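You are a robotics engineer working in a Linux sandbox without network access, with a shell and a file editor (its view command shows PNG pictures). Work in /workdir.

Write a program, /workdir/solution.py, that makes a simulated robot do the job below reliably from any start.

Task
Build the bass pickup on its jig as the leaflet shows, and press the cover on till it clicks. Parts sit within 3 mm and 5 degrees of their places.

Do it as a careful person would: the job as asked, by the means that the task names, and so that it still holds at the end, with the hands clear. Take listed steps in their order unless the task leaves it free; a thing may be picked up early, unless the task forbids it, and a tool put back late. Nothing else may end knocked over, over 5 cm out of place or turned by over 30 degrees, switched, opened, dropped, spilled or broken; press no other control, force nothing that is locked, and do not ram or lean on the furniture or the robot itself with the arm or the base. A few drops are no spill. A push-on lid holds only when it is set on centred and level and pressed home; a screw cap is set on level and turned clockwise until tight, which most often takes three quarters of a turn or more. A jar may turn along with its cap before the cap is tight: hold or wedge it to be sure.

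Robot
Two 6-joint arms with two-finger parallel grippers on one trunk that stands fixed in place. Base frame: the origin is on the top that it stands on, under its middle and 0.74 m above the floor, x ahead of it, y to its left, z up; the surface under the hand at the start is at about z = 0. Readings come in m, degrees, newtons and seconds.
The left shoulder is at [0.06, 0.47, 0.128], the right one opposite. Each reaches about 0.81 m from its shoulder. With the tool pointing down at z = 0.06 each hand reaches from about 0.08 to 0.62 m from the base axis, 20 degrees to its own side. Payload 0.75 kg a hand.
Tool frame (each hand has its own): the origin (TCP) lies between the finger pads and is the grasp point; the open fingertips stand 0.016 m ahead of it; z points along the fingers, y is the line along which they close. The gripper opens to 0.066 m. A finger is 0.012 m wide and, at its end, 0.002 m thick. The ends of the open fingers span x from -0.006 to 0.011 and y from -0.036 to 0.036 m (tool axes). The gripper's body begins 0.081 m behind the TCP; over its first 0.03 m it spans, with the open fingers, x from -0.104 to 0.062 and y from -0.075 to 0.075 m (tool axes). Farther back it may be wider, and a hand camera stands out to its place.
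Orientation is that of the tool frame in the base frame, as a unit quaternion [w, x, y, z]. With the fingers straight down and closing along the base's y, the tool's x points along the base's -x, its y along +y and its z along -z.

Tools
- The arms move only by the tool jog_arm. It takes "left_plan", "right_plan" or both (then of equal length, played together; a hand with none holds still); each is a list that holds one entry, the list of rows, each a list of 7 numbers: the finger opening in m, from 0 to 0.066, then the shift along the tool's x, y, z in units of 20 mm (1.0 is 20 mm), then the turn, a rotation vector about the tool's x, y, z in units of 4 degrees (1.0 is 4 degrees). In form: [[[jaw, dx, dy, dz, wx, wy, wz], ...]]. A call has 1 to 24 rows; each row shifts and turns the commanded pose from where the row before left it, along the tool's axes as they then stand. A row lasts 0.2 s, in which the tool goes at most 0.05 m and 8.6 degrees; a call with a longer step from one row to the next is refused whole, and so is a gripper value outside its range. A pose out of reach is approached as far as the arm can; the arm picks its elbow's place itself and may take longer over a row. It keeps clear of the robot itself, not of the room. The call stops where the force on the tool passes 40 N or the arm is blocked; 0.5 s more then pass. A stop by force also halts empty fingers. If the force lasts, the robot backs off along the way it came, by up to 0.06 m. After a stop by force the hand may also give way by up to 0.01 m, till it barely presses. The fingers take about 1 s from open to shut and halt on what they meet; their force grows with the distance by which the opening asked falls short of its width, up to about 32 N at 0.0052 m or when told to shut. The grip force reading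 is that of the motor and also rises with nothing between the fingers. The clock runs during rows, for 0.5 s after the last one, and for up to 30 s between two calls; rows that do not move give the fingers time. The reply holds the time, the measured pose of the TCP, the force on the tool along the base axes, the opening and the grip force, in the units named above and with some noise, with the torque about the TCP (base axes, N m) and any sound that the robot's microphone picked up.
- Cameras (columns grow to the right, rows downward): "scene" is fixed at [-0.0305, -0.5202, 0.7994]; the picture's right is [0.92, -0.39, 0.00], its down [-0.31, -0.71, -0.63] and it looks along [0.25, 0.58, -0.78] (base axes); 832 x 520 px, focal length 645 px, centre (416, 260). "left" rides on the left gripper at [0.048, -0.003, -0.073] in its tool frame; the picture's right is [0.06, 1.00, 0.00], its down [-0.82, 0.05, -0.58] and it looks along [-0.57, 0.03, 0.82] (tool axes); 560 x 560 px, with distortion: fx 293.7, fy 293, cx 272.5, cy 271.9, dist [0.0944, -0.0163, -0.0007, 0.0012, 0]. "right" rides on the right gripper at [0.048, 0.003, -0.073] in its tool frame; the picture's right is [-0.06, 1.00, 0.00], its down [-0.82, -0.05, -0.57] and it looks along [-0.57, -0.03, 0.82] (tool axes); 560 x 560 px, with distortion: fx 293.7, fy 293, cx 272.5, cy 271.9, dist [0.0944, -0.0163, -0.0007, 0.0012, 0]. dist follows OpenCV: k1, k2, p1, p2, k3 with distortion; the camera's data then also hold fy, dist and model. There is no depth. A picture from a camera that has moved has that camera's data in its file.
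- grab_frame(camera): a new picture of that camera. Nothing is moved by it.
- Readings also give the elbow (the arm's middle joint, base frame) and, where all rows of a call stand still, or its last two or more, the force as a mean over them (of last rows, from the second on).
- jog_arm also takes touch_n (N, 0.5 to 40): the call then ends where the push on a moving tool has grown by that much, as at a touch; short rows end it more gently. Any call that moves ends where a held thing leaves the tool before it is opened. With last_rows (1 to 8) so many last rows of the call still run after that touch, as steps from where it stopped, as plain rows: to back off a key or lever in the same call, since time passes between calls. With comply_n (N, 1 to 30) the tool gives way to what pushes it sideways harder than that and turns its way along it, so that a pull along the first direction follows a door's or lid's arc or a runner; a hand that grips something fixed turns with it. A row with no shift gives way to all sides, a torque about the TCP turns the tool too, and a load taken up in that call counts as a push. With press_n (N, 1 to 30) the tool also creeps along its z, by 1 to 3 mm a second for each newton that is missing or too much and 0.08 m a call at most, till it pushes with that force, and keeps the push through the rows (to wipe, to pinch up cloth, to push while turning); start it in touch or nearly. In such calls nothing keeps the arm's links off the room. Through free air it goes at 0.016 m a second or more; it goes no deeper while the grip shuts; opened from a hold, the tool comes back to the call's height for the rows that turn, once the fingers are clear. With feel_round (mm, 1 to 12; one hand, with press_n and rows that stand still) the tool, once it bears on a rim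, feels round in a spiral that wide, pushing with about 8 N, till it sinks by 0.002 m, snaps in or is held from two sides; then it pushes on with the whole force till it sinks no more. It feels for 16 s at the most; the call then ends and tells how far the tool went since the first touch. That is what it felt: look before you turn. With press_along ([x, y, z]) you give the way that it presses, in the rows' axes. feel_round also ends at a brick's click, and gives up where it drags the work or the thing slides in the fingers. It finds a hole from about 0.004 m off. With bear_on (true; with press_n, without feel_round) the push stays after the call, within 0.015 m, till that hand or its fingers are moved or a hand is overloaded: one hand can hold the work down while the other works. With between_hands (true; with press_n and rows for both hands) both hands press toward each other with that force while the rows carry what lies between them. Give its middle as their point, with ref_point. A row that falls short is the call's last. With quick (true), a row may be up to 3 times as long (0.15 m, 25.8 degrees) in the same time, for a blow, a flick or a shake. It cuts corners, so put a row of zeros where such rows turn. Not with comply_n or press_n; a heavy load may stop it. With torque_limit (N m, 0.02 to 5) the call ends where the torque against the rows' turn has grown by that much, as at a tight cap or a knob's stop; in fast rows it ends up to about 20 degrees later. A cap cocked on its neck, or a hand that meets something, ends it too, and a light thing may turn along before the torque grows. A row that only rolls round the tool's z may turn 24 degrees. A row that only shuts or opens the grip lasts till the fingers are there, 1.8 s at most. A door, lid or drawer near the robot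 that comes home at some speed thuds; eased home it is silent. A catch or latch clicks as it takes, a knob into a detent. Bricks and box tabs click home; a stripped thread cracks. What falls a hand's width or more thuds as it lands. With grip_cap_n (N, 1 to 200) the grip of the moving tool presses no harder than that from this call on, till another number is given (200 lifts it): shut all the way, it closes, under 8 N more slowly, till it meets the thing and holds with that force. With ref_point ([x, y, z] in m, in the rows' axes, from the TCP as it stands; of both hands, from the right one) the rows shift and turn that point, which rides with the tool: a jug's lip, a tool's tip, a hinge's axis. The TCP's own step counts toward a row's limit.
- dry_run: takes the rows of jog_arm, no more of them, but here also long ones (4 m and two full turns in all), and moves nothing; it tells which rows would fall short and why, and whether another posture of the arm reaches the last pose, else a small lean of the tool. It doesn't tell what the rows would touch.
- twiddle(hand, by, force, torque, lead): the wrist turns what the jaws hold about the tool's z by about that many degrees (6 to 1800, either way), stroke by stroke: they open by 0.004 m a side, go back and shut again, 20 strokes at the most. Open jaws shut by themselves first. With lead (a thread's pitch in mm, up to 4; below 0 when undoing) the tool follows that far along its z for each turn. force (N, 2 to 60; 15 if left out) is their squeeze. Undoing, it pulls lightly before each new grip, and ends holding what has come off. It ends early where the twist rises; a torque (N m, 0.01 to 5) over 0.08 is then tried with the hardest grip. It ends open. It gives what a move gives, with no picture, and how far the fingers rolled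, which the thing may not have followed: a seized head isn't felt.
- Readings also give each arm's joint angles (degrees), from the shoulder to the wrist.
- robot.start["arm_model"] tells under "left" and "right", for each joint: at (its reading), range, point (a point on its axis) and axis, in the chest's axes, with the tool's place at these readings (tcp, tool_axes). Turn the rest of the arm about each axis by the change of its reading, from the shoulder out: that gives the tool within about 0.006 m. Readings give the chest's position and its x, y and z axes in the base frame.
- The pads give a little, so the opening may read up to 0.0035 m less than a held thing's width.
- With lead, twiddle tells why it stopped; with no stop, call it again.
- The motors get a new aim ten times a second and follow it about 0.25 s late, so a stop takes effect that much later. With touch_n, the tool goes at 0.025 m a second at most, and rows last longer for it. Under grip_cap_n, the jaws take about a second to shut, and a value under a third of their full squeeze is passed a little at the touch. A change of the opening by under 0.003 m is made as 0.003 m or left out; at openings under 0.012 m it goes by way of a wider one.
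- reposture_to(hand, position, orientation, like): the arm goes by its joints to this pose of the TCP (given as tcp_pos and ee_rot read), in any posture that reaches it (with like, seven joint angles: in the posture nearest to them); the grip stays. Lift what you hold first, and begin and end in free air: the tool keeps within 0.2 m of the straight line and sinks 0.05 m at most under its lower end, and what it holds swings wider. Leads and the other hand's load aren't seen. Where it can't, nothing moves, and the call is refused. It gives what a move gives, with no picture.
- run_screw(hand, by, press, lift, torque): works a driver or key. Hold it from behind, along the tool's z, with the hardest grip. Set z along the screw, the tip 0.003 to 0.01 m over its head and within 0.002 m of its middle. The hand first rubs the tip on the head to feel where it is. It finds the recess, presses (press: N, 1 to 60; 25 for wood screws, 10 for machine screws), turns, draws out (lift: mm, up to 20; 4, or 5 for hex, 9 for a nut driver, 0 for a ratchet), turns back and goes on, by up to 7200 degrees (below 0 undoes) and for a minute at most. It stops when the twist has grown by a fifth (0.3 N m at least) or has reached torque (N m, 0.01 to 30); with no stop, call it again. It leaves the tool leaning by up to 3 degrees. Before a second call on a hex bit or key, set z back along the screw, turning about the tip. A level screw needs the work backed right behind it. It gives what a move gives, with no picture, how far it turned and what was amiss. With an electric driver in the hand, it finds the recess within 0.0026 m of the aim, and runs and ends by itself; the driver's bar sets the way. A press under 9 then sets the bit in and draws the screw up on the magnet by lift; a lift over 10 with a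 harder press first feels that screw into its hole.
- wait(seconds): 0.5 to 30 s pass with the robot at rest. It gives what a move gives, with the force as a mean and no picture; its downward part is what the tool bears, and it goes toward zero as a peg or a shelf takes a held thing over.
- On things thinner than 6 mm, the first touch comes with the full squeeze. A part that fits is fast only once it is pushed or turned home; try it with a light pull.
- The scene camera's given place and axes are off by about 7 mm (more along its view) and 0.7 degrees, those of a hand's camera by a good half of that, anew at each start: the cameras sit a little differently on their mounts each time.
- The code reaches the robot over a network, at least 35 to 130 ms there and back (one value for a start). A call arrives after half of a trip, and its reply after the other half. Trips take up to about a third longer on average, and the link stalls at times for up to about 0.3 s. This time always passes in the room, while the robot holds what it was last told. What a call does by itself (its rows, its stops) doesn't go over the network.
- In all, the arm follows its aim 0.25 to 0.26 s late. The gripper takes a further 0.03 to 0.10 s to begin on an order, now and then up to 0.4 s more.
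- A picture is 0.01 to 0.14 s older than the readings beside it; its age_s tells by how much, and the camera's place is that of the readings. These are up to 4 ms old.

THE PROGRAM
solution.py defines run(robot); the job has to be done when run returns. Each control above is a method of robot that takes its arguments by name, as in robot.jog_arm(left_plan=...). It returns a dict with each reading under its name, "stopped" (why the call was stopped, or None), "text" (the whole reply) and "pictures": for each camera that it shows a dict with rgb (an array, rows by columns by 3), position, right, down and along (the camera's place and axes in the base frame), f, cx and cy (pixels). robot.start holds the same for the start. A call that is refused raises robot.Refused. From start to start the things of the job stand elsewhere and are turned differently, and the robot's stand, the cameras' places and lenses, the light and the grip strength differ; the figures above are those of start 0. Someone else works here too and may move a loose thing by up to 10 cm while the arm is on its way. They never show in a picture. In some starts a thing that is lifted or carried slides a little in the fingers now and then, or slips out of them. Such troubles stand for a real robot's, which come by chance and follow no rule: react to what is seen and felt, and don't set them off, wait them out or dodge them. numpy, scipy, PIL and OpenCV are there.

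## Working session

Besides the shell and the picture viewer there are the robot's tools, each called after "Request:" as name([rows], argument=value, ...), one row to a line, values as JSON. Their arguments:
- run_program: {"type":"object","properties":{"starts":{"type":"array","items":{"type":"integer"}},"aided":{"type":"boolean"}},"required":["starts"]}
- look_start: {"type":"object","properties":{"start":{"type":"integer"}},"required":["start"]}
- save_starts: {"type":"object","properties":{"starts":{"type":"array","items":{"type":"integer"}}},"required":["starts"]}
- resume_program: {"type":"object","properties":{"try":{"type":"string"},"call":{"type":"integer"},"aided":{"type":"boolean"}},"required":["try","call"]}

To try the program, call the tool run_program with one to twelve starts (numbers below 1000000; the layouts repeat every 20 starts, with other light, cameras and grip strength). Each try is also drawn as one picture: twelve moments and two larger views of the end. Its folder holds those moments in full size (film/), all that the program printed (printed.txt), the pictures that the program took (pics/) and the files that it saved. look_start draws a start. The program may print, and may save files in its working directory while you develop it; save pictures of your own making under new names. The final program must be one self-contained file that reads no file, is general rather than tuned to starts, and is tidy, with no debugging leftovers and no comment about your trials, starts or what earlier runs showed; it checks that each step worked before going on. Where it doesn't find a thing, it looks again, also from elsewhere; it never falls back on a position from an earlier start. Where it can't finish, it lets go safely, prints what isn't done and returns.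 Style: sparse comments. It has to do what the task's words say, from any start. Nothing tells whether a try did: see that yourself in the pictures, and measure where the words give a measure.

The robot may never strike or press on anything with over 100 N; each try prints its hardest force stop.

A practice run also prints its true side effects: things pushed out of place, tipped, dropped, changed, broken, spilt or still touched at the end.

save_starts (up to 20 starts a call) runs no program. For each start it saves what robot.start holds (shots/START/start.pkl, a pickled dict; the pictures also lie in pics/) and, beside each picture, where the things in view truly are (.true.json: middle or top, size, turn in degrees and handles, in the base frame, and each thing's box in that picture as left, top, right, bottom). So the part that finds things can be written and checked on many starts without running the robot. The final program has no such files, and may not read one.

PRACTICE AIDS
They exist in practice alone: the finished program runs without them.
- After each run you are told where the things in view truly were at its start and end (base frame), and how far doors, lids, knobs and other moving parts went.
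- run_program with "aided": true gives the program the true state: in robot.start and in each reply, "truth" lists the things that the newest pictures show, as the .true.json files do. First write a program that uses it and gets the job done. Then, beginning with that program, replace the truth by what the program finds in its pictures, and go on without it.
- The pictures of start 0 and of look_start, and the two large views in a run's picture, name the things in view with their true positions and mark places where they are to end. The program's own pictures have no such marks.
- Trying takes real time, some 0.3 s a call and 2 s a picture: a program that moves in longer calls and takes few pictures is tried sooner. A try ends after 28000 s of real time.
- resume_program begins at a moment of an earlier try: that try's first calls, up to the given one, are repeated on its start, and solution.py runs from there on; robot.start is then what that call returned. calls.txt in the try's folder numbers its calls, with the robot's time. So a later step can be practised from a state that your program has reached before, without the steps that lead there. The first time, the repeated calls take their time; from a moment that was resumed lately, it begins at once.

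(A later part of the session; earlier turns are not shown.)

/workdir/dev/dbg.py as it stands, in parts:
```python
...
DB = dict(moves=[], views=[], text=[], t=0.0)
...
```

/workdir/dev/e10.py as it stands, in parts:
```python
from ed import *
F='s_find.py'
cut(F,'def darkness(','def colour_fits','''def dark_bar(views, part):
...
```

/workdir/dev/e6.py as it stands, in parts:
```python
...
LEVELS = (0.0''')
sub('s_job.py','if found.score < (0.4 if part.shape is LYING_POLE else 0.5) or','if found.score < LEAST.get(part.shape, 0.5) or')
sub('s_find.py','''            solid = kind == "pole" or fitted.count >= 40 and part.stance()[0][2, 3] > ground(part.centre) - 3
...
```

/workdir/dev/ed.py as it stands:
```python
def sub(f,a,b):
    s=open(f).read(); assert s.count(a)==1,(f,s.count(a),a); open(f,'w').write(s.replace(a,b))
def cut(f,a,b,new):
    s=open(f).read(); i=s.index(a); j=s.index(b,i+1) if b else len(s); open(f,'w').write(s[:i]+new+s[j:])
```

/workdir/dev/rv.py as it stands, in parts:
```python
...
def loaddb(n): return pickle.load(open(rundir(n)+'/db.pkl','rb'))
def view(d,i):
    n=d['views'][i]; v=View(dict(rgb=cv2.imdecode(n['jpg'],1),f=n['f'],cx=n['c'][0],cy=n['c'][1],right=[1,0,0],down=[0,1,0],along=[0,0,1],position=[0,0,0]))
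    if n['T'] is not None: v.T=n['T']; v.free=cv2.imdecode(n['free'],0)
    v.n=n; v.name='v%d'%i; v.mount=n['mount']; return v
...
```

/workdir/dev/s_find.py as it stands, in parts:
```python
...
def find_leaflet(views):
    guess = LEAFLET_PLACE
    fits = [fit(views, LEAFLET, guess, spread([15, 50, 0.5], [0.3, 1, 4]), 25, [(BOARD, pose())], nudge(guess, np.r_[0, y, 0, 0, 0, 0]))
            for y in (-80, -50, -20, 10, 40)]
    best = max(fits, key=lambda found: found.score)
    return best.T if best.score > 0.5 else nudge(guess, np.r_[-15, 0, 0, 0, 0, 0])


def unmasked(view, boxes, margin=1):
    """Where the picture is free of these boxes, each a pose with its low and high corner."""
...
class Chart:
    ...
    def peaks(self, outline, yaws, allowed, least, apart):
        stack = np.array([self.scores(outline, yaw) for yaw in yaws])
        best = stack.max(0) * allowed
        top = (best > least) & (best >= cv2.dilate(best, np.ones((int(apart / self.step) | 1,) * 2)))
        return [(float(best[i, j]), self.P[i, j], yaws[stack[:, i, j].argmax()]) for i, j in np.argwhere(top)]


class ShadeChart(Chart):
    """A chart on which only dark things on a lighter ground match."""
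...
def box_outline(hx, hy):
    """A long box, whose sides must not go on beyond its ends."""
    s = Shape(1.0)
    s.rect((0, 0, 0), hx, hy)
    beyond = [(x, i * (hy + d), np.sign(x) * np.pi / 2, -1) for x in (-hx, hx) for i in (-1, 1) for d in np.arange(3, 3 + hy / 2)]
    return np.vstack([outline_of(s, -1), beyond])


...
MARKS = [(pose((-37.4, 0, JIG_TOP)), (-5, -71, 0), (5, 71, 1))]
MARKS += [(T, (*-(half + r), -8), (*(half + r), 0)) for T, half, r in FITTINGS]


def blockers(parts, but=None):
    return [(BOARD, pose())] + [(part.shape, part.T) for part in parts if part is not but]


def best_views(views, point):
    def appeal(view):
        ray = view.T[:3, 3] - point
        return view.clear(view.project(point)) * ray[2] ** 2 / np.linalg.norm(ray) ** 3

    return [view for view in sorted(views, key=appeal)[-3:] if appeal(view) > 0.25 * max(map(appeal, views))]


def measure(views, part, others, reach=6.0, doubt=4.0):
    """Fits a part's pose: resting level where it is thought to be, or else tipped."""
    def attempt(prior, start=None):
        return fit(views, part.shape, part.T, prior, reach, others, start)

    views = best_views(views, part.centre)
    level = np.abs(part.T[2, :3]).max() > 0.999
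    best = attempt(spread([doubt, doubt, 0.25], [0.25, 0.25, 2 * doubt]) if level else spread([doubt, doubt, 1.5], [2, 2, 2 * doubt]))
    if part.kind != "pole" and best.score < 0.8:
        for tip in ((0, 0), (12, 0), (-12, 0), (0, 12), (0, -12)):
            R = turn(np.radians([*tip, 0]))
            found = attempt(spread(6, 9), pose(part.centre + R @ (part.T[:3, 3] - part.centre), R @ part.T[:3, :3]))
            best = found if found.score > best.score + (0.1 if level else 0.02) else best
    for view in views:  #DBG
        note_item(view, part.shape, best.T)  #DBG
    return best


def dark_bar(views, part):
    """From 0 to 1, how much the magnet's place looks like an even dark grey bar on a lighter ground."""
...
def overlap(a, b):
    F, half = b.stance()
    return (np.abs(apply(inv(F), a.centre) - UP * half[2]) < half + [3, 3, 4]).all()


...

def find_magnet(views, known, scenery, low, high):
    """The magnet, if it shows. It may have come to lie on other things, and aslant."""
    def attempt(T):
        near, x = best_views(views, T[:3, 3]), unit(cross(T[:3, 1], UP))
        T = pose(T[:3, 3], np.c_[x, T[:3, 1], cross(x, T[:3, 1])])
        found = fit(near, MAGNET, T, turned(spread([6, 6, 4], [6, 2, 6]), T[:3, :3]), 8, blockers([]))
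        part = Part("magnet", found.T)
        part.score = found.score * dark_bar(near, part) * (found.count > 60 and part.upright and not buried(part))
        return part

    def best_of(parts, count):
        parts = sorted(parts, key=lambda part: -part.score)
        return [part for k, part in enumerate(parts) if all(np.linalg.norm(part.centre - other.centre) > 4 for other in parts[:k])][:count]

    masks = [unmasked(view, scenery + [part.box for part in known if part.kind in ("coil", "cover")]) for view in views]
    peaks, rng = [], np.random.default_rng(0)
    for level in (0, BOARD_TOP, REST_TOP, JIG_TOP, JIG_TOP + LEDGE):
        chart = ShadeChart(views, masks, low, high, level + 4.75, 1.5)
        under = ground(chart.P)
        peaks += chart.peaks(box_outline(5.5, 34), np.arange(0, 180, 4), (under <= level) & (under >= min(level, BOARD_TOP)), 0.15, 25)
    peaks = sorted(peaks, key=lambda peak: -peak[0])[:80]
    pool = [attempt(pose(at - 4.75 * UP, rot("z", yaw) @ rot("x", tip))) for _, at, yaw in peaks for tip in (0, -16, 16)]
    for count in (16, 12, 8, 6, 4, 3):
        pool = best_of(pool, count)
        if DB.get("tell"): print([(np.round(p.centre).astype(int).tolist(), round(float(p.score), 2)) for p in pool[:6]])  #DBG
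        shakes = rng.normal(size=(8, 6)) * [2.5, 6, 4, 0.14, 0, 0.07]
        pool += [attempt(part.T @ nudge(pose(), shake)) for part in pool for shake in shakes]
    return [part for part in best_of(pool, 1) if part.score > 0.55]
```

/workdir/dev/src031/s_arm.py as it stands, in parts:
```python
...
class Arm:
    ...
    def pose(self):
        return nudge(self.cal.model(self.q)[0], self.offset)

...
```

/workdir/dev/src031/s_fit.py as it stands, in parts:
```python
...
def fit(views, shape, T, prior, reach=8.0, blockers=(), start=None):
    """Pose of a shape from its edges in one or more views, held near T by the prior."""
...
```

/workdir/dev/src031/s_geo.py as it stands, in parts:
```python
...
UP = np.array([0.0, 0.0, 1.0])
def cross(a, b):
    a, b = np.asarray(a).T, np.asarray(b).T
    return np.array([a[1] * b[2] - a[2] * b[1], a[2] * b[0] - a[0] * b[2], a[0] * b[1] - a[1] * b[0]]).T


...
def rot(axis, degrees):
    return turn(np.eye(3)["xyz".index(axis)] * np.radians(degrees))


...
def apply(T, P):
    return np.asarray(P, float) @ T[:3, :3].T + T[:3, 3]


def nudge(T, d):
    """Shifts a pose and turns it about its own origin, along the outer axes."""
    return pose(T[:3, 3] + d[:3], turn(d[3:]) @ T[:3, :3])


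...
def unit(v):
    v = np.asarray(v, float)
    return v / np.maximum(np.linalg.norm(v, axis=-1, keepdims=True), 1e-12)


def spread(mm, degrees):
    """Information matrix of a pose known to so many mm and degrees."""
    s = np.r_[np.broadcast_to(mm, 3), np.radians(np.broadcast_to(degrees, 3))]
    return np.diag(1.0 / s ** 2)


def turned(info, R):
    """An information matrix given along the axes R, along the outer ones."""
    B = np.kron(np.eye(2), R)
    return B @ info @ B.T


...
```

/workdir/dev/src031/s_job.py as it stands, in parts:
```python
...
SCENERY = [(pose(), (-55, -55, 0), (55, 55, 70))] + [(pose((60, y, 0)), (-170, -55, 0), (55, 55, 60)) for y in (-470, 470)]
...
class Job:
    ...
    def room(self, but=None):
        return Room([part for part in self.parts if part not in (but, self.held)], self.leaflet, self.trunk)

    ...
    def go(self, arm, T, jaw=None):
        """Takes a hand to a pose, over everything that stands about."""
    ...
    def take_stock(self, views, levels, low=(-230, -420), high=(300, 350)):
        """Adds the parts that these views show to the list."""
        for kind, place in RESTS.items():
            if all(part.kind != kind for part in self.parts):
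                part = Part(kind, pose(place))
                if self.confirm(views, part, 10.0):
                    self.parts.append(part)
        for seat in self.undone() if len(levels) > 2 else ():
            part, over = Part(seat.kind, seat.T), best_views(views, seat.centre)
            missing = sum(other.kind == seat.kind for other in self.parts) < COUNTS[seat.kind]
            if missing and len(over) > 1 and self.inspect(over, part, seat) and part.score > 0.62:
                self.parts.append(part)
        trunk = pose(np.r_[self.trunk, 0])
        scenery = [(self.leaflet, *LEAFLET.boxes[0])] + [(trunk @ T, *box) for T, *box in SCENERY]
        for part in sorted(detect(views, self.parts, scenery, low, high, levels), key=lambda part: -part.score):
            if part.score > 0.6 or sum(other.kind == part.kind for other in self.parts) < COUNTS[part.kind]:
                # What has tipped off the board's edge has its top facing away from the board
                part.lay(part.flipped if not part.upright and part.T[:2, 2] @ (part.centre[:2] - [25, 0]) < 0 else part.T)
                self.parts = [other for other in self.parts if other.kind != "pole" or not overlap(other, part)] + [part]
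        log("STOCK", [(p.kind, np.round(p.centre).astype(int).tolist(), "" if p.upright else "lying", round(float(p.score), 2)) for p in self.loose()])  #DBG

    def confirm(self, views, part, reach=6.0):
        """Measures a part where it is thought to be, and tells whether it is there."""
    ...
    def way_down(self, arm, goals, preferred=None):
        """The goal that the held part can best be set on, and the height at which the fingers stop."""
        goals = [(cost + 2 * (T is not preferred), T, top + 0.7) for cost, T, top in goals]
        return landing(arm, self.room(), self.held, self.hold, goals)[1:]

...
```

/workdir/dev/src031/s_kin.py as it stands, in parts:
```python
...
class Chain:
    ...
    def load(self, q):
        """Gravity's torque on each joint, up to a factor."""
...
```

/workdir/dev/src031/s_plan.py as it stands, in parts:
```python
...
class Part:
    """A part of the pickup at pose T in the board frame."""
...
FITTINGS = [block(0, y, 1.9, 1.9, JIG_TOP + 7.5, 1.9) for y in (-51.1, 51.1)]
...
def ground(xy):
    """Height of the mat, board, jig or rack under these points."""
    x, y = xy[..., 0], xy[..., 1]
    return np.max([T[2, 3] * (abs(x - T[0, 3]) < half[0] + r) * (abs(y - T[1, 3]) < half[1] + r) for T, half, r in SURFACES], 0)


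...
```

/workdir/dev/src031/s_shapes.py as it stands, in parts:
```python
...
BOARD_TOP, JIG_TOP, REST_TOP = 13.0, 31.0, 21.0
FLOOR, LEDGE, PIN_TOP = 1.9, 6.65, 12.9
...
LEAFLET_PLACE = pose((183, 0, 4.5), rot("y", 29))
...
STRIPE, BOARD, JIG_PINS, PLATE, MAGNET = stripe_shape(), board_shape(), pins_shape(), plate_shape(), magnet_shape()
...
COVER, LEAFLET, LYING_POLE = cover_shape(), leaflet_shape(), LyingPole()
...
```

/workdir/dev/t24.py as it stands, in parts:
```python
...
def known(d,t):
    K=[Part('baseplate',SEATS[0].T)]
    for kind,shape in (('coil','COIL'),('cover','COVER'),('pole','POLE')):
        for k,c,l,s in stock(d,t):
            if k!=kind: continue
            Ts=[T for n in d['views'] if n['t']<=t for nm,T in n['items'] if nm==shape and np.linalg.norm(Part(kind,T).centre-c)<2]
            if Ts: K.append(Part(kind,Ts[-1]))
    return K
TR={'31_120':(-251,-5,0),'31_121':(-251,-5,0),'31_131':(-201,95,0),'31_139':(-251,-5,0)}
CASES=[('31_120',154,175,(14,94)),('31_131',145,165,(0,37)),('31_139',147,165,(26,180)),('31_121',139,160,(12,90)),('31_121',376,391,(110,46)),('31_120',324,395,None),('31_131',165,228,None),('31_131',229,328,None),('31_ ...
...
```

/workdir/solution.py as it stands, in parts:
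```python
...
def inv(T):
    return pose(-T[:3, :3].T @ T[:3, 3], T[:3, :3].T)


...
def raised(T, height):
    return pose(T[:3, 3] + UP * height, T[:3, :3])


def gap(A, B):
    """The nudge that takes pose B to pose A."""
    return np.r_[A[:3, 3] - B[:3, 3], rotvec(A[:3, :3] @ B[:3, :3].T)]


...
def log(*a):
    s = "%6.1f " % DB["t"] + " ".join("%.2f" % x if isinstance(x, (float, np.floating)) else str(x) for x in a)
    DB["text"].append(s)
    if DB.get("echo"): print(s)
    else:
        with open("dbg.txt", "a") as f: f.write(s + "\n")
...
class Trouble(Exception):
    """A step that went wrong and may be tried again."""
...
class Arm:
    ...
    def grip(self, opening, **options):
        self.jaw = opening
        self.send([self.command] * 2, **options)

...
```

View /workdir/dev/a.png

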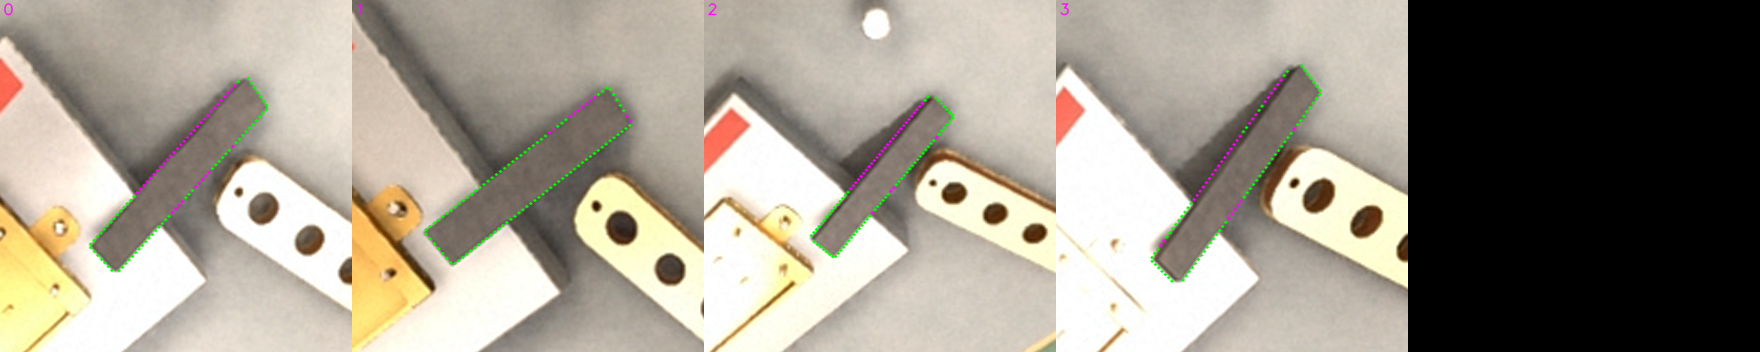

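```bash
cd /workdir/dev; cat > t27.py <<'EOF'
from t24 import *
TRUE={2:(26,180),3:(14.4,87.6),4:(111,46),1:(0,37),8:(26,180),6:(0,37)}
JS=[(pose(), (x, -75, BOARD_TOP), (x, 75, JIG_TOP)) for x in (-45, 45)]+[(pose(), (-45, y, BOARD_TOP), (45, y, JIG_TOP)) for y in (-75, 75)]
for k,tr in TRUE.items():
    r,t0,t1,at=CASES[k]; d=loaddb(r); V=[view(d,i) for i,n in enumerate(d['views']) if t0<=n['t']<=t1 and n['T'] is not None]; V=V[:5] if at else V
    lo,hi=((at[0]-140,at[1]-140),(at[0]+140,at[1]+140)) if at else ((-280,-480),(340,450))
    sc=[(LEAFLET_PLACE,*LEAFLET.boxes[0])]+[(pose(TR[r])@T,*b) for T,*b in SCENERY]+[p.box for p in known(d,100) if p.kind in ('coil','cover')]
    for js in ([],JS):
        masks=[unmasked(v,sc+js) for v in V]; peaks=[]
        for level in (0, BOARD_TOP, REST_TOP, JIG_TOP, JIG_TOP + LEDGE):
            chart = ShadeChart(V, masks, lo, hi, level + 4.75, 1.5); under = ground(chart.P)
            peaks += chart.peaks(box_outline(5.5, 34), np.arange(0, 180, 4), (under <= level) & (under >= min(level, BOARD_TOP)), 0.12, 12)
        peaks.sort(key=lambda p:-p[0])
        print(k,len(js),len(peaks),[(i,round(m,2),np.round(a).astype(int).tolist(),int(y)) for i,(m,a,y) in enumerate(peaks) if np.hypot(*(a[:2]-tr))<14][:3])
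EOF
python t27.py
```

```text
2 0 476 [(13, 0.39, [21, 178, 18], 12), (24, 0.36, [20, 178, 26], 12), (42, 0.32, [20, 182, 36], 0)]
2 4 453 [(4, 0.39, [21, 178, 18], 12), (16, 0.36, [20, 178, 26], 12), (33, 0.32, [20, 182, 36], 0)]
3 0 516 [(26, 0.4, [10, 85, 18], 8), (43, 0.34, [6, 88, 42], 16), (68, 0.3, [22, 88, 42], 160)]
3 4 486 [(6, 0.37, [10, 86, 36], 12), (8, 0.36, [10, 85, 18], 8), (11, 0.34, [12, 86, 26], 4)]
4 0 250 [(6, 0.46, [111, 47, 18], 28), (10, 0.43, [108, 46, 26], 32), (29, 0.35, [108, 50, 36], 28)]
4 4 243 [(2, 0.46, [111, 47, 18], 28), (3, 0.43, [108, 46, 26], 32), (14, 0.35, [108, 50, 36], 28)]
1 0 418 [(0, 0.77, [0, 38, 36], 0), (1, 0.76, [0, 36, 42], 0)]
1 4 379 [(0, 0.73, [0, 36, 36], 0), (1, 0.7, [0, 38, 42], 0)]
8 0 1165 [(45, 0.4, [20, 180, 18], 0), (134, 0.33, [17, 189, 26], 172), (159, 0.31, [18, 170, 26], 8)]
8 4 1147 [(31, 0.4, [20, 180, 18], 0), (99, 0.33, [17, 189, 26], 172), (122, 0.31, [18, 170, 26], 8)]
6 0 1321 [(0, 0.7, [-1, 36, 36], 0), (1, 0.61, [-1, 38, 42], 0), (699, 0.19, [11, 34, 36], 36)]
6 4 1291 [(0, 0.71, [-1, 36, 36], 0), (1, 0.63, [-1, 38, 42], 0), (210, 0.28, [-13, 42, 36], 148)]
```

```bash
cd /workdir/dev; cat > e11.py <<'EOF'
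from ed import *
F='s_find.py'
cut(F,'def find_magnet(',None,'''def find_magnet(views, known, scenery, low, high):
    """The magnet, if it shows. It may have come to lie on other things, and aslant."""
    def attempt(T):
        near, x = best_views(views, T[:3, 3]), unit(cross(T[:3, 1], UP))
        T = pose(T[:3, 3], np.c_[x, T[:3, 1], cross(x, T[:3, 1])])
        found = fit(near, MAGNET, T, turned(spread([6, 6, 4], [6, 2, 6]), T[:3, :3]), 8, blockers([]))
        part, keel = Part("magnet", found.T), apply(found.T, [(0, y, 0) for y in range(-32, 33, 8)])
        if found.count > 60 and part.upright and -3 < (keel[:, 2] - ground(keel)).min() < 14:
            part.score = found.score * (0.4 + 0.6 * dark_bar(near, part))
        return part

    def best_of(parts, count):
        parts = sorted(parts, key=lambda part: -part.score)
        return [part for k, part in enumerate(parts) if all(np.linalg.norm(part.centre - other.centre) > 4 for other in parts[:k])][:count]

    masks = [unmasked(view, scenery + JIG_SIDES + [part.box for part in known if part.kind in ("coil", "cover")]) for view in views]
    peaks, rng = [], np.random.default_rng(0)
    for level in (0, BOARD_TOP, REST_TOP, JIG_TOP, JIG_TOP + LEDGE):
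        chart = ShadeChart(views, masks, low, high, level + 4.75, 1.5)
        under = ground(chart.P)
        peaks += chart.peaks(box_outline(5.5, 34), np.arange(0, 180, 4), (under <= level) & (under >= min(level, BOARD_TOP)), 0.15, 12)
    peaks = sorted(peaks, key=lambda peak: -peak[0])[:60]
    pool = [attempt(pose(at - 4.75 * UP, rot("z", yaw) @ rot("x", tip))) for _, at, yaw in peaks for tip in (0, -16, 16)]
    for count in (24, 16, 10, 6, 4, 3):
        pool = best_of(pool, count)
        if DB.get("tell"): print([(np.round(p.centre).astype(int).tolist(), round(float(p.score), 2)) for p in pool[:6]])  #DBG
        shakes = rng.normal(size=(8, 6)) * [3.5, 6, 5, 0.14, 0, 0.1]
        pool += [attempt(part.T @ nudge(pose(), shake)) for part in pool for shake in shakes]
    return [part for part in best_of(pool, 1) if part.score > 0.56]
''')
sub(F,'''for T, half, r in FITTINGS]
''','''for T, half, r in FITTINGS]
JIG_SIDES = [(pose(), (x, -75, BOARD_TOP), (x, 75, JIG_TOP)) for x in (-45, 45)]
JIG_SIDES += [(pose(), (-45, y, BOARD_TOP), (45, y, JIG_TOP)) for y in (-75, 75)]
''')
EOF
python e11.py; (python t24.py 0 1 2 3 4 7 > o1.txt & python t24.py 5 6 8 > o2.txt; wait); cat o1.txt o2.txt | grep -B1 "^31"| cut -c1-200
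```

```text
[([-28, -11, 32], 0.43), ([-27, -21, 31], 0.43), ([-27, -6, 32], 0.42)]
31_120 154 5 23s []
--
[([0, 37, 41], 0.89), ([0, 50, 41], 0.66), ([0, 34, 47], 0.56)]
31_131 145 5 28s [(array([-0.3 , 37.21, 40.81]), array([ 0.94, -0.32, -0.23]), np.float64(0.89), 1.0)]
--
[([26, 180, 23], 0.63), ([25, 186, 24], 0.51), ([23, 180, 16], 0.47)]
31_139 147 5 25s [(array([ 25.91, 180.04,  23.12]), array([12.6 , -2.35,  3.26]), np.float64(0.63), 0.99)]
--
[([14, 88, 29], 0.67), ([15, 89, 33], 0.33), ([-48, -13, 32], 0.28)]
31_121 139 5 25s [(array([14.37, 87.61, 28.8 ]), array([-22.57,   0.28,   0.81]), np.float64(0.67), 1.0)]
--
[([111, 46, 17], 0.86), ([114, -68, 20], 0.46), ([111, -71, 21], 0.43)]
31_121 376 5 30s [(array([110.92,  45.97,  16.51]), array([-0.37, -0.56, 29.29]), np.float64(0.86), 1.0)]
--
[([0, 37, 40], 0.86), ([205, 362, 4], 0.36), ([202, 358, 4], 0.34)]
31_131 229 20 58s [(array([-0.37, 37.07, 40.12]), array([ 1.67,  0.11, -0.17]), np.float64(0.86), 1.0)]
--
[([54, -124, 24], 0.5), ([61, -113, 23], 0.35), ([201, 357, 5], 0.34)]
31_120 324 20 53s []
--
[([0, 37, 40], 0.89), ([186, -161, 19], 0.47), ([171, -118, 3], 0.35)]
31_131 165 19 54s [(array([-0.28, 37.01, 40.27]), array([ 1.72,  0.32, -0.14]), np.float64(0.89), 1.0)]
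--
[([232, -216, 2], 0.48), ([225, -216, 1], 0.38), ([203, 360, 5], 0.38)]
31_139 165 20 58s []
```

```bash
cd /workdir/dev; for k in "see magnet" "inspect magnet" "held magnet"; do echo $k; grep -h "$k" ../runs/0{28,29,30}_*/dbg.txt | awk '{print $4}' | sort -n | tr '\n' ' ' | cut -c1-300; echo; done; grep -h "see magnet" ../runs/0{28,29,30}_*/dbg.txt | awk '{print $4,$0}' | sort -n | head -8 | cut -c1-110
cat > t28.py <<'EOF'
from rv import *
from s_find import *
for r in sorted(glob.glob('/workdir/runs/02[89]_*')+glob.glob('/workdir/runs/030_*')):
    d=pickle.load(open(r+'/db.pkl','rb')); out=[]
    for i,n in enumerate(d['views']):
        Ts=[T for k,T in n['items'] if k=='MAGNET']
        if Ts and n['width']>15:
            T=Ts[-1]; tag='R' if T[1,3]>150 and abs(T[0,3]-30)<8 else 'S' if np.hypot(*T[:2,3])<5 else None
            if tag: out.append('%s%.1f'%(tag,dark_bar([view(d,i)],Part('magnet',T))))
    print(r[-7:],' '.join(out))
EOF
python t28.py
```

```text
see magnet
0.53 0.60 0.61 0.64 0.65 0.66 0.68 0.68 0.69 0.69 0.69 0.70 0.70 0.71 0.72 0.72 0.72 0.73 0.73 0.73 0.73 0.73 0.73 0.74 0.74 0.74 0.74 0.74 0.74 0.74 0.75 0.75 0.75 0.75 0.75 0.76 0.76 0.76 0.76 0.77 0.77 0.78 0.78 0.78 0.78 0.79 0.79 0.79 0.80 0.80 0.80 0.80 0.81 0.81 0.81 0.81 0.81 0.81 0.82 0.82 

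inspect magnet
0.79 0.82 0.82 0.83 0.85 0.85 0.86 0.86 0.87 0.87 0.87 0.88 0.88 0.88 0.89 0.90 0.91 0.92 0.93 0.94 0.95 0.96 

held magnet
0.72 0.76 0.77 0.77 0.78 0.79 0.79 0.79 0.80 0.80 0.80 0.81 0.82 0.82 0.82 0.82 0.82 0.82 0.83 0.83 0.83 0.83 0.84 0.84 0.84 0.84 0.84 0.84 0.84 0.85 0.85 0.85 0.86 0.86 0.86 0.86 0.87 0.87 0.87 0.87 0.87 0.87 0.87 0.87 0.88 0.88 0.88 0.88 0.89 0.89 0.90 0.91 0.92 0.92 0.92 0.92 0.92 0.93 0.93 0.93 

0.53   47.5   see magnet 0.53 251 [-0.19 -0.13  0.19 -0.09 -0.02 -0.05]
0.60   43.4   see magnet 0.60 229 [-0.22  0.06  0.33  0.01 -0.02  0.07]
0.61   41.8   see magnet 0.61 284 [ 0.05  0.09 -0.05 -0.03 -0.07 -0.03]
0.64   50.0   see magnet 0.64 248 [ 0.02 -0.05 -0.01 -0.03 -0.03 -0.17]
0.65   46.4   see magnet 0.65 294 [-0.03 -0.06  0.22 -0.08 -0.11 -0.2 ]
0.66   46.1   see magnet 0.66 291 [-0.02  0.02  0.06 -0.13 -0.09 -0.14]
0.68   47.7   see magnet 0.68 291 [ 0.09 -0.01  0.03 -0.2  -0.1  -0.15]
0.68   99.3   see magnet 0.68 104 [-0.16 -0.16  0.02 -0.05  0.    0.2 ]
tart104 R1.0 R1.0 R1.0 R0.0 S0.0 S1.0
tart105 R1.0 R0.8 R0.7 R1.0 R0.0 S0.0 S1.0
tart109 R0.0 R1.0 R0.0 S0.0 S1.0
tart113 R1.0 R0.7 R1.0 R1.0 R0.0 S1.0 S1.0
tart100 R1.0 R1.0 R1.0 R0.0 S1.0 S1.0
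tart101 R1.0 R1.0 R1.0 R0.0 S1.0 S0.0
tart102 R1.0 R0.9 R1.0 R1.0 R0.0 S1.0 S1.0
tart103 R1.0 R1.0 R0.9 R1.0 R0.0 S1.0 S1.0
tart106 R1.0 R1.0 R0.0 S1.0 S1.0
tart107 R1.0 R1.0 R1.0 R1.0 R0.0 S1.0 S1.0
tart108 R1.0 R1.0 R1.0 R1.0 R0.0 S1.0 S1.0
tart110 R1.0 R1.0 R1.0 R0.0 S1.0 S1.0
tart111 R1.0 R0.0 S1.0 S1.0
tart112 R1.0 R1.0 R0.9 R1.0 R0.0 S1.0 S1.0
tart114 R1.0 R0.0 S1.0 S1.0
tart115 R0.0 R1.0 R1.0 R1.0 R0.0 S0.0 S0.0
tart116 R1.0 R0.0 S1.0 S1.0
tart117 R1.0 R1.0 R0.9 R1.0 R0.0 S1.0 S1.0
tart118 R1.0 R1.0 R1.0 R1.0 R0.0 S1.0 S1.0
tart119 R1.0 R0.0 S1.0 S1.0
tart126 R1.0 R1.0 R1.0 R1.0 R0.0 S1.0 S1.0
tart127 R1.0 R1.0 R1.0 R0.0 S1.0 S1.0
```

```bash
cd /workdir/dev; cat > e12.py <<'EOF'
from ed import *
sub('s_find.py','''    if part.kind != "pole" and best.score < 0.8:''','''    if part.kind not in ("pole", "magnet") and best.score < 0.8:''')
sub('s_job.py','''                self.parts = [other for other in self.parts if other.kind != "pole" or not overlap(other, part)] + [part]
''','''                self.parts = [other for other in self.parts if other.kind != "pole" or not overlap(other, part)] + [part]
        if all(part.kind != "magnet" for part in self.parts):
            self.parts += find_magnet(views, self.parts, scenery, low, high)
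''')
sub('s_find.py','''    return best.T if best.score > 0.5 else nudge(guess''','''    return best.T if best.score > 0.5 else nudge(guess''')
EOF
python e12.py; cat > x7.py <<'EOF'


Plain = Job


class Job(Plain):
    """fault injection: lets the magnet fall twice, and ends when it is in place"""

    def undone(self):
        rest = Plain.undone(self)
        if hasattr(self, "todo") and not self.todo and rest[0].kind == "coil":
            self.troubles = 99
        return rest

    def put(self, arm, goals, seat=None):
        if not hasattr(self, "rng"):
            self.rng = np.random.default_rng(int(np.asarray(self.robot.start["pictures"]["left"]["rgb"], np.int64).sum()))
            self.todo = [self.rng.uniform(0.1, 1.0), self.rng.uniform(0, 0.25)]
        if seat is not None and seat.kind == "magnet" and self.todo:
            f = self.todo.pop()
            goal, stop = self.way_down(arm, goals)
            a, b = arm.pose, goal @ inv(self.hold)
            T = nudge(a, gap(b, a) * f * [1, 1, 0, 1, 1, 1])
            T = raised(T, self.room().top + 14 - (T @ self.hold)[2, 3])
            self.go(arm, T)
            log("INJECT", self.held.kind, f, (arm.pose @ self.hold)[:3, 3])
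            arm.grip(min(arm.width + 6, 66)); arm.grip(0)
            self.troubles += 2
            raise Trouble("injected slip")
        return Plain.put(self, arm, goals, seat)
EOF
./mk; cat x7.py >> ../solution.py; python -m py_compile ../solution.py
```

```text
2014 ../solution.py
```

Request:
run_program(starts=[120,121,131,139,109,105])

```text
start 120: the program ran to its end; ended at 1311 s after 501 calls; force stops 0; side effects: none; picture: runs/032_start120/film.png
truly, at the start (base frame, m): pickup baseplate middle [0.206, 0.21, 0.027], turned -90.0 degrees; bar magnet middle [0.281, 0.21, 0.023], turned -90.0 degrees; pickup coil middle [0.376, -0.058, 0.019], turned 179.0 degrees; pickup coil middle [0.378, 0.072, 0.019], turned 76.0 degrees; pole piece middle [0.122, -0.152, 0.01], turned -112.0 degrees; pole piece middle [0.163, -0.157, 0.023], turned 127.0 degrees; pole piece middle [0.268, 0.121, 0.023], turned -24.0 degrees; pole piece middle [0.151, -0.263, 0.01], turned 145.0 degrees; pole piece middle [0.141, 0.128, 0.01], turned -85.0 degrees; pole piece middle [0.137, -0.205, 0.01], turned -171.0 degrees; pole piece middle [0.277, -0.137, 0.023], turned 17.0 degrees; pole piece middle [0.144, -0.237, 0.01], turned 33.0 degrees; pickup cover middle [0.345, -0.233, 0.023], turned -2.0 degrees; pickup jig middle [0.251, 0.005, 0.026], turned -90.0 degrees; pickup work board middle [0.276, 0.005, 0.011], turned -90.0 degrees; bass pickup leaflet middle [0.537, 0.02, 0.133], turned -89.0 degrees
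truly, at the end (base frame, m): pickup baseplate middle [0.251, 0.005, 0.037], turned -90.0 degrees; bar magnet middle [0.251, 0.029, 0.042], turned -61.0 degrees; pickup coil middle [0.376, -0.058, 0.019], turned 179.0 degrees; pickup coil middle [0.378, 0.072, 0.019], turned 76.0 degrees; pole piece middle [0.122, -0.152, 0.01], turned -112.0 degrees; pole piece middle [0.163, -0.157, 0.023], turned 127.0 degrees; pole piece middle [0.268, 0.121, 0.023], turned -24.0 degrees; pole piece middle [0.151, -0.263, 0.01], turned 145.0 degrees; pole piece middle [0.141, 0.128, 0.01], turned -85.0 degrees; pole piece middle [0.137, -0.205, 0.01], turned -171.0 degrees; pole piece middle [0.277, -0.137, 0.023], turned 17.0 degrees; pole piece middle [0.144, -0.237, 0.01], turned 33.0 degrees; pickup cover middle [0.345, -0.233, 0.023], turned -2.0 degrees; flannel middle [0.365, 0.433, 0.02], its own corners [[0.36, 0.536, 0.001], [0.299, 0.426, 0.002], [0.37, 0.309, 0.014], [0.435, 0.53, 0.001]], 30% lying open; sanding block middle [0.626, -0.445, 0.015], turned -15.0 degrees; tall glass middle [0.614, -0.624, 0.075], turned -90.0 degrees
Not done: 1 of 1 magnet not in place, 2 of 2 coil not in place, 8 of 8 pole not in place, 1 of 1 cover not in place, cover not clicked on

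start 121: the program ran to its end; ended at 257 s after 137 calls; force stops 0; side effects: none; picture: runs/032_start121/film.png
truly, at the start (base frame, m): pickup baseplate middle [0.206, 0.21, 0.027], turned -90.0 degrees; bar magnet middle [0.281, 0.21, 0.023], turned -90.0 degrees; pickup coil middle [0.378, -0.069, 0.019], turned 56.0 degrees; pickup coil middle [0.318, 0.115, 0.019], turned -163.0 degrees; pole piece middle [0.179, -0.18, 0.023], turned 19.0 degrees; pole piece middle [0.28, -0.149, 0.023], turned -108.0 degrees; pole piece middle [0.128, -0.143, 0.01], turned -53.0 degrees; pole piece middle [0.286, -0.264, 0.023], turned 149.0 degrees; pole piece middle [0.224, 0.129, 0.023], turned 64.0 degrees; pole piece middle [0.277, -0.098, 0.023], turned 80.0 degrees; pole piece middle [0.153, 0.109, 0.01], turned -26.0 degrees; pole piece middle [0.144, -0.262, 0.01], turned 129.0 degrees; pickup cover middle [0.364, -0.201, 0.023], turned -36.0 degrees; pickup jig middle [0.251, 0.005, 0.026], turned -90.0 degrees; bass pickup leaflet middle [0.536, 0.005, 0.133], turned -90.0 degrees; pickup work board middle [0.276, 0.005, 0.011], turned -90.0 degrees
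truly, at the end (base frame, m): pickup baseplate middle [0.251, 0.005, 0.037], turned -90.0 degrees; bar magnet middle [0.251, 0.004, 0.035], turned -90.0 degrees; pickup coil middle [0.378, -0.069, 0.019], turned 56.0 degrees; pickup coil middle [0.318, 0.115, 0.019], turned -163.0 degrees; pole piece middle [0.179, -0.18, 0.023], turned 19.0 degrees; pole piece middle [0.28, -0.149, 0.023], turned -108.0 degrees; pole piece middle [0.128, -0.143, 0.01], turned -53.0 degrees; pole piece middle [0.286, -0.264, 0.023], turned 149.0 degrees; pole piece middle [0.224, 0.129, 0.023], turned 64.0 degrees; pole piece middle [0.277, -0.098, 0.023], turned 80.0 degrees; pole piece middle [0.153, 0.109, 0.01], turned -26.0 degrees; pole piece middle [0.144, -0.262, 0.01], turned 129.0 degrees; pickup cover middle [0.364, -0.201, 0.023], turned -36.0 degrees; flannel middle [0.365, 0.433, 0.02], its own corners [[0.36, 0.536, 0.001], [0.299, 0.426, 0.002], [0.37, 0.309, 0.014], [0.435, 0.53, 0.001]], 30% lying open; sanding block middle [0.626, -0.445, 0.015], turned -15.0 degrees; tall glass middle [0.614, -0.624, 0.075], turned -90.0 degrees
Not done: 2 of 2 coil not in place, 8 of 8 pole not in place, 1 of 1 cover not in place, cover not clicked on

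start 131: the program ran to its end; ended at 310 s after 215 calls; force stops 0; side effects: none; picture: runs/032_start131/film.png
truly, at the start (base frame, m): pickup baseplate middle [0.156, 0.11, 0.027], turned -90.0 degrees; bar magnet middle [0.231, 0.11, 0.023], turned -90.0 degrees; pickup coil middle [0.295, -0.047, 0.019], turned 132.0 degrees; pickup coil middle [0.295, 0.034, 0.019], turned 14.0 degrees; pole piece middle [0.092, -0.293, 0.01], turned -115.0 degrees; pole piece middle [0.225, -0.232, 0.023], turned 142.0 degrees; pole piece middle [0.221, 0.031, 0.023], turned 77.0 degrees; pole piece middle [0.223, -0.357, 0.023], turned 12.0 degrees; pole piece middle [0.182, -0.202, 0.023], turned 159.0 degrees; pole piece middle [0.056, -0.273, 0.01], turned -115.0 degrees; pole piece middle [0.13, -0.291, 0.023], turned -57.0 degrees; pole piece middle [0.335, -0.31, 0.023], turned -105.0 degrees; pickup cover middle [0.281, -0.275, 0.023], turned -90.0 degrees; bass pickup leaflet middle [0.475, -0.149, 0.133], turned -92.0 degrees; flannel middle [0.315, 0.333, 0.02], its own corners [[0.31, 0.436, 0.001], [0.249, 0.326, 0.002], [0.32, 0.209, 0.014], [0.385, 0.43, 0.001]], 30% lying open; glue bottle middle [0.586, 0.635, 0.088], turned -70.0 degrees
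truly, at the end (base frame, m): pickup baseplate middle [0.201, -0.095, 0.037], turned -90.0 degrees; bar magnet middle [0.201, -0.095, 0.035], turned -90.0 degrees; pickup coil middle [0.295, -0.047, 0.019], turned 132.0 degrees; pickup coil middle [0.295, 0.034, 0.019], turned 14.0 degrees; pole piece middle [0.092, -0.293, 0.01], turned -115.0 degrees; pole piece middle [0.225, -0.232, 0.023], turned 142.0 degrees; pole piece middle [0.221, 0.031, 0.023], turned 77.0 degrees; pole piece middle [0.223, -0.357, 0.023], turned 12.0 degrees; pole piece middle [0.182, -0.202, 0.023], turned 159.0 degrees; pole piece middle [0.056, -0.273, 0.01], turned -115.0 degrees; pole piece middle [0.13, -0.291, 0.023], turned -57.0 degrees; pole piece middle [0.335, -0.31, 0.023], turned -105.0 degrees; pickup cover middle [0.281, -0.275, 0.023], turned -90.0 degrees; flannel middle [0.315, 0.333, 0.02], its own corners [[0.31, 0.436, 0.001], [0.249, 0.326, 0.002], [0.32, 0.209, 0.014], [0.385, 0.43, 0.001]], 30% lying open; bass pickup leaflet middle [0.475, -0.149, 0.133], turned -92.0 degrees; sanding block middle [0.576, -0.545, 0.015], turned -15.0 degrees
Not done: 2 of 2 coil not in place, 8 of 8 pole not in place, 1 of 1 cover not in place, cover not clicked on

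start 139: the program ran to its end; ended at 1560 s after 914 calls; force stops 0; side effects: none; picture: runs/032_start139/film.png
truly, at the start (base frame, m): pickup baseplate middle [0.206, 0.21, 0.027], turned -90.0 degrees; bar magnet middle [0.281, 0.21, 0.023], turned -90.0 degrees; pickup coil middle [0.375, 0.239, 0.019], turned -73.0 degrees; pickup coil middle [0.37, -0.039, 0.019], turned 18.0 degrees; pole piece middle [0.218, -0.089, 0.023], turned 18.0 degrees; pole piece middle [0.182, 0.046, 0.023], turned 4.0 degrees; pole piece middle [0.254, -0.098, 0.023], turned -61.0 degrees; pole piece middle [0.29, -0.252, 0.023], turned -110.0 degrees; pole piece middle [0.12, -0.186, 0.01], turned -21.0 degrees; pole piece middle [0.171, 0.124, 0.023], turned 113.0 degrees; pole piece middle [0.106, -0.159, 0.01], turned -46.0 degrees; pole piece middle [0.175, -0.235, 0.023], turned -164.0 degrees; pickup cover middle [0.38, -0.195, 0.023], turned -3.0 degrees; pickup jig middle [0.251, 0.005, 0.026], turned -90.0 degrees; pickup work board middle [0.276, 0.005, 0.011], turned -90.0 degrees; bass pickup leaflet middle [0.536, 0.005, 0.133], turned -90.0 degrees
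truly, at the end (base frame, m): pickup baseplate middle [0.251, 0.004, 0.037], turned -90.0 degrees; bar magnet middle [0.252, 0.004, 0.036], turned 92.0 degrees; pickup coil middle [0.375, 0.239, 0.019], turned -73.0 degrees; pickup coil middle [0.37, -0.039, 0.019], turned 18.0 degrees; pole piece middle [0.218, -0.089, 0.023], turned 18.0 degrees; pole piece middle [0.182, 0.046, 0.023], turned 4.0 degrees; pole piece middle [0.254, -0.098, 0.023], turned -61.0 degrees; pole piece middle [0.29, -0.252, 0.023], turned -110.0 degrees; pole piece middle [0.12, -0.186, 0.01], turned -21.0 degrees; pole piece middle [0.171, 0.124, 0.023], turned 113.0 degrees; pole piece middle [0.106, -0.159, 0.01], turned -46.0 degrees; pole piece middle [0.175, -0.235, 0.023], turned -164.0 degrees; pickup cover middle [0.38, -0.195, 0.023], turned -3.0 degrees; flannel middle [0.365, 0.433, 0.02], its own corners [[0.36, 0.536, 0.001], [0.299, 0.426, 0.002], [0.37, 0.309, 0.014], [0.435, 0.53, 0.001]], 30% lying open; sanding block middle [0.626, -0.445, 0.015], turned -15.0 degrees; tall glass middle [0.615, -0.623, 0.075], turned -90.0 degrees
Not done: 2 of 2 coil not in place, 8 of 8 pole not in place, 1 of 1 cover not in place, cover not clicked on

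start 109: the program ran to its end; ended at 1013 s after 443 calls; force stops 0; side effects: none; picture: runs/032_start109/film.png
truly, at the start (base frame, m): pickup baseplate middle [0.106, 0.16, 0.027], turned -90.0 degrees; bar magnet middle [0.181, 0.16, 0.023], turned -90.0 degrees; pickup coil middle [0.211, 0.071, 0.019], turned 170.0 degrees; pickup coil middle [0.282, -0.048, 0.019], turned 108.0 degrees; pole piece middle [0.005, -0.195, 0.01], turned -76.0 degrees; pole piece middle [0.119, -0.151, 0.023], turned -56.0 degrees; pole piece middle [0.051, -0.175, 0.005], turned -90.0 degrees; pole piece middle [0.183, -0.255, 0.023], turned 97.0 degrees; pole piece middle [0.015, -0.237, 0.01], turned 41.0 degrees; pole piece middle [0.083, -0.176, 0.023], turned -158.0 degrees; pole piece middle [0.045, -0.244, 0.01], turned -93.0 degrees; pole piece middle [0.142, -0.324, 0.023], turned 2.0 degrees; pickup cover middle [0.232, -0.339, 0.02], turned 54.0 degrees; flannel middle [0.265, 0.383, 0.02], its own corners [[0.26, 0.486, 0.001], [0.199, 0.376, 0.002], [0.27, 0.259, 0.014], [0.335, 0.48, 0.001]], 30% lying open; glue bottle middle [0.536, 0.685, 0.088], turned -70.0 degrees; bass pickup leaflet middle [0.427, -0.056, 0.133], turned -90.0 degrees
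truly, at the end (base frame, m): pickup baseplate middle [0.151, -0.045, 0.037], turned -90.0 degrees; bar magnet middle [0.163, 0.102, 0.019], turned -101.0 degrees; pickup coil middle [0.211, 0.071, 0.019], turned 170.0 degrees; pickup coil middle [0.282, -0.048, 0.019], turned 108.0 degrees; pole piece middle [0.005, -0.195, 0.01], turned -76.0 degrees; pole piece middle [0.119, -0.151, 0.023], turned -56.0 degrees; pole piece middle [0.051, -0.175, 0.005], turned -90.0 degrees; pole piece middle [0.183, -0.255, 0.023], turned 97.0 degrees; pole piece middle [0.015, -0.237, 0.01], turned 41.0 degrees; pole piece middle [0.083, -0.176, 0.023], turned -158.0 degrees; pole piece middle [0.045, -0.244, 0.01], turned -93.0 degrees; pole piece middle [0.142, -0.324, 0.023], turned 2.0 degrees; pickup cover middle [0.232, -0.339, 0.02], turned 54.0 degrees; flannel middle [0.265, 0.383, 0.02], its own corners [[0.26, 0.486, 0.001], [0.199, 0.376, 0.002], [0.27, 0.259, 0.014], [0.335, 0.48, 0.001]], 30% lying open; sanding block middle [0.526, -0.495, 0.015], turned -15.0 degrees; art brush middle [0.529, -0.66, 0.125], turned 5.0 degrees
Not done: 1 of 1 magnet not in place, 2 of 2 coil not in place, 8 of 8 pole not in place, 1 of 1 cover not in place, cover not clicked on

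start 105: the program ran to its end; ended at 349 s after 177 calls; force stops 0; side effects: none; picture: runs/032_start105/film.png
truly, at the start (base frame, m): pickup baseplate middle [0.156, 0.16, 0.027], turned -90.0 degrees; bar magnet middle [0.231, 0.16, 0.023], turned -90.0 degrees; pickup coil middle [0.304, 0.17, 0.019], turned -90.0 degrees; pickup coil middle [0.317, 0.059, 0.019], turned -91.0 degrees; pole piece middle [0.178, -0.142, 0.023], turned -156.0 degrees; pole piece middle [0.124, -0.224, 0.023], turned -34.0 degrees; pole piece middle [0.1, -0.25, 0.01], turned -55.0 degrees; pole piece middle [0.154, -0.288, 0.023], turned -90.0 degrees; pole piece middle [0.127, 0.004, 0.023], turned -30.0 degrees; pole piece middle [0.098, -0.205, 0.01], turned 58.0 degrees; pole piece middle [0.17, 0.053, 0.023], turned 35.0 degrees; pole piece middle [0.276, -0.331, 0.01], turned -14.0 degrees; pickup cover middle [0.169, -0.344, 0.018], turned -13.0 degrees; flannel middle [0.315, 0.383, 0.02], its own corners [[0.31, 0.486, 0.001], [0.249, 0.376, 0.002], [0.32, 0.259, 0.014], [0.385, 0.48, 0.001]], 30% lying open; glue bottle middle [0.586, 0.685, 0.088], turned -70.0 degrees; sanding block middle [0.576, -0.495, 0.015], turned -15.0 degrees
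truly, at the end (base frame, m): pickup baseplate middle [0.201, -0.045, 0.037], turned -90.0 degrees; bar magnet middle [0.201, -0.046, 0.035], turned -90.0 degrees; pickup coil middle [0.304, 0.17, 0.019], turned -90.0 degrees; pickup coil middle [0.317, 0.059, 0.019], turned -91.0 degrees; pole piece middle [0.178, -0.142, 0.023], turned -156.0 degrees; pole piece middle [0.124, -0.224, 0.023], turned -34.0 degrees; pole piece middle [0.1, -0.25, 0.01], turned -55.0 degrees; pole piece middle [0.154, -0.288, 0.023], turned -90.0 degrees; pole piece middle [0.127, 0.004, 0.023], turned -30.0 degrees; pole piece middle [0.098, -0.205, 0.01], turned 58.0 degrees; pole piece middle [0.17, 0.053, 0.023], turned 35.0 degrees; pole piece middle [0.276, -0.331, 0.01], turned -14.0 degrees; pickup cover middle [0.169, -0.344, 0.018], turned -13.0 degrees; flannel middle [0.315, 0.383, 0.02], its own corners [[0.31, 0.486, 0.001], [0.249, 0.376, 0.002], [0.32, 0.259, 0.014], [0.385, 0.48, 0.001]], 30% lying open; sanding block middle [0.576, -0.495, 0.015], turned -15.0 degrees; art brush middle [0.579, -0.66, 0.125], turned 5.0 degrees
Not done: 2 of 2 coil not in place, 8 of 8 pole not in place, 1 of 1 cover not in place, cover not clicked on
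```

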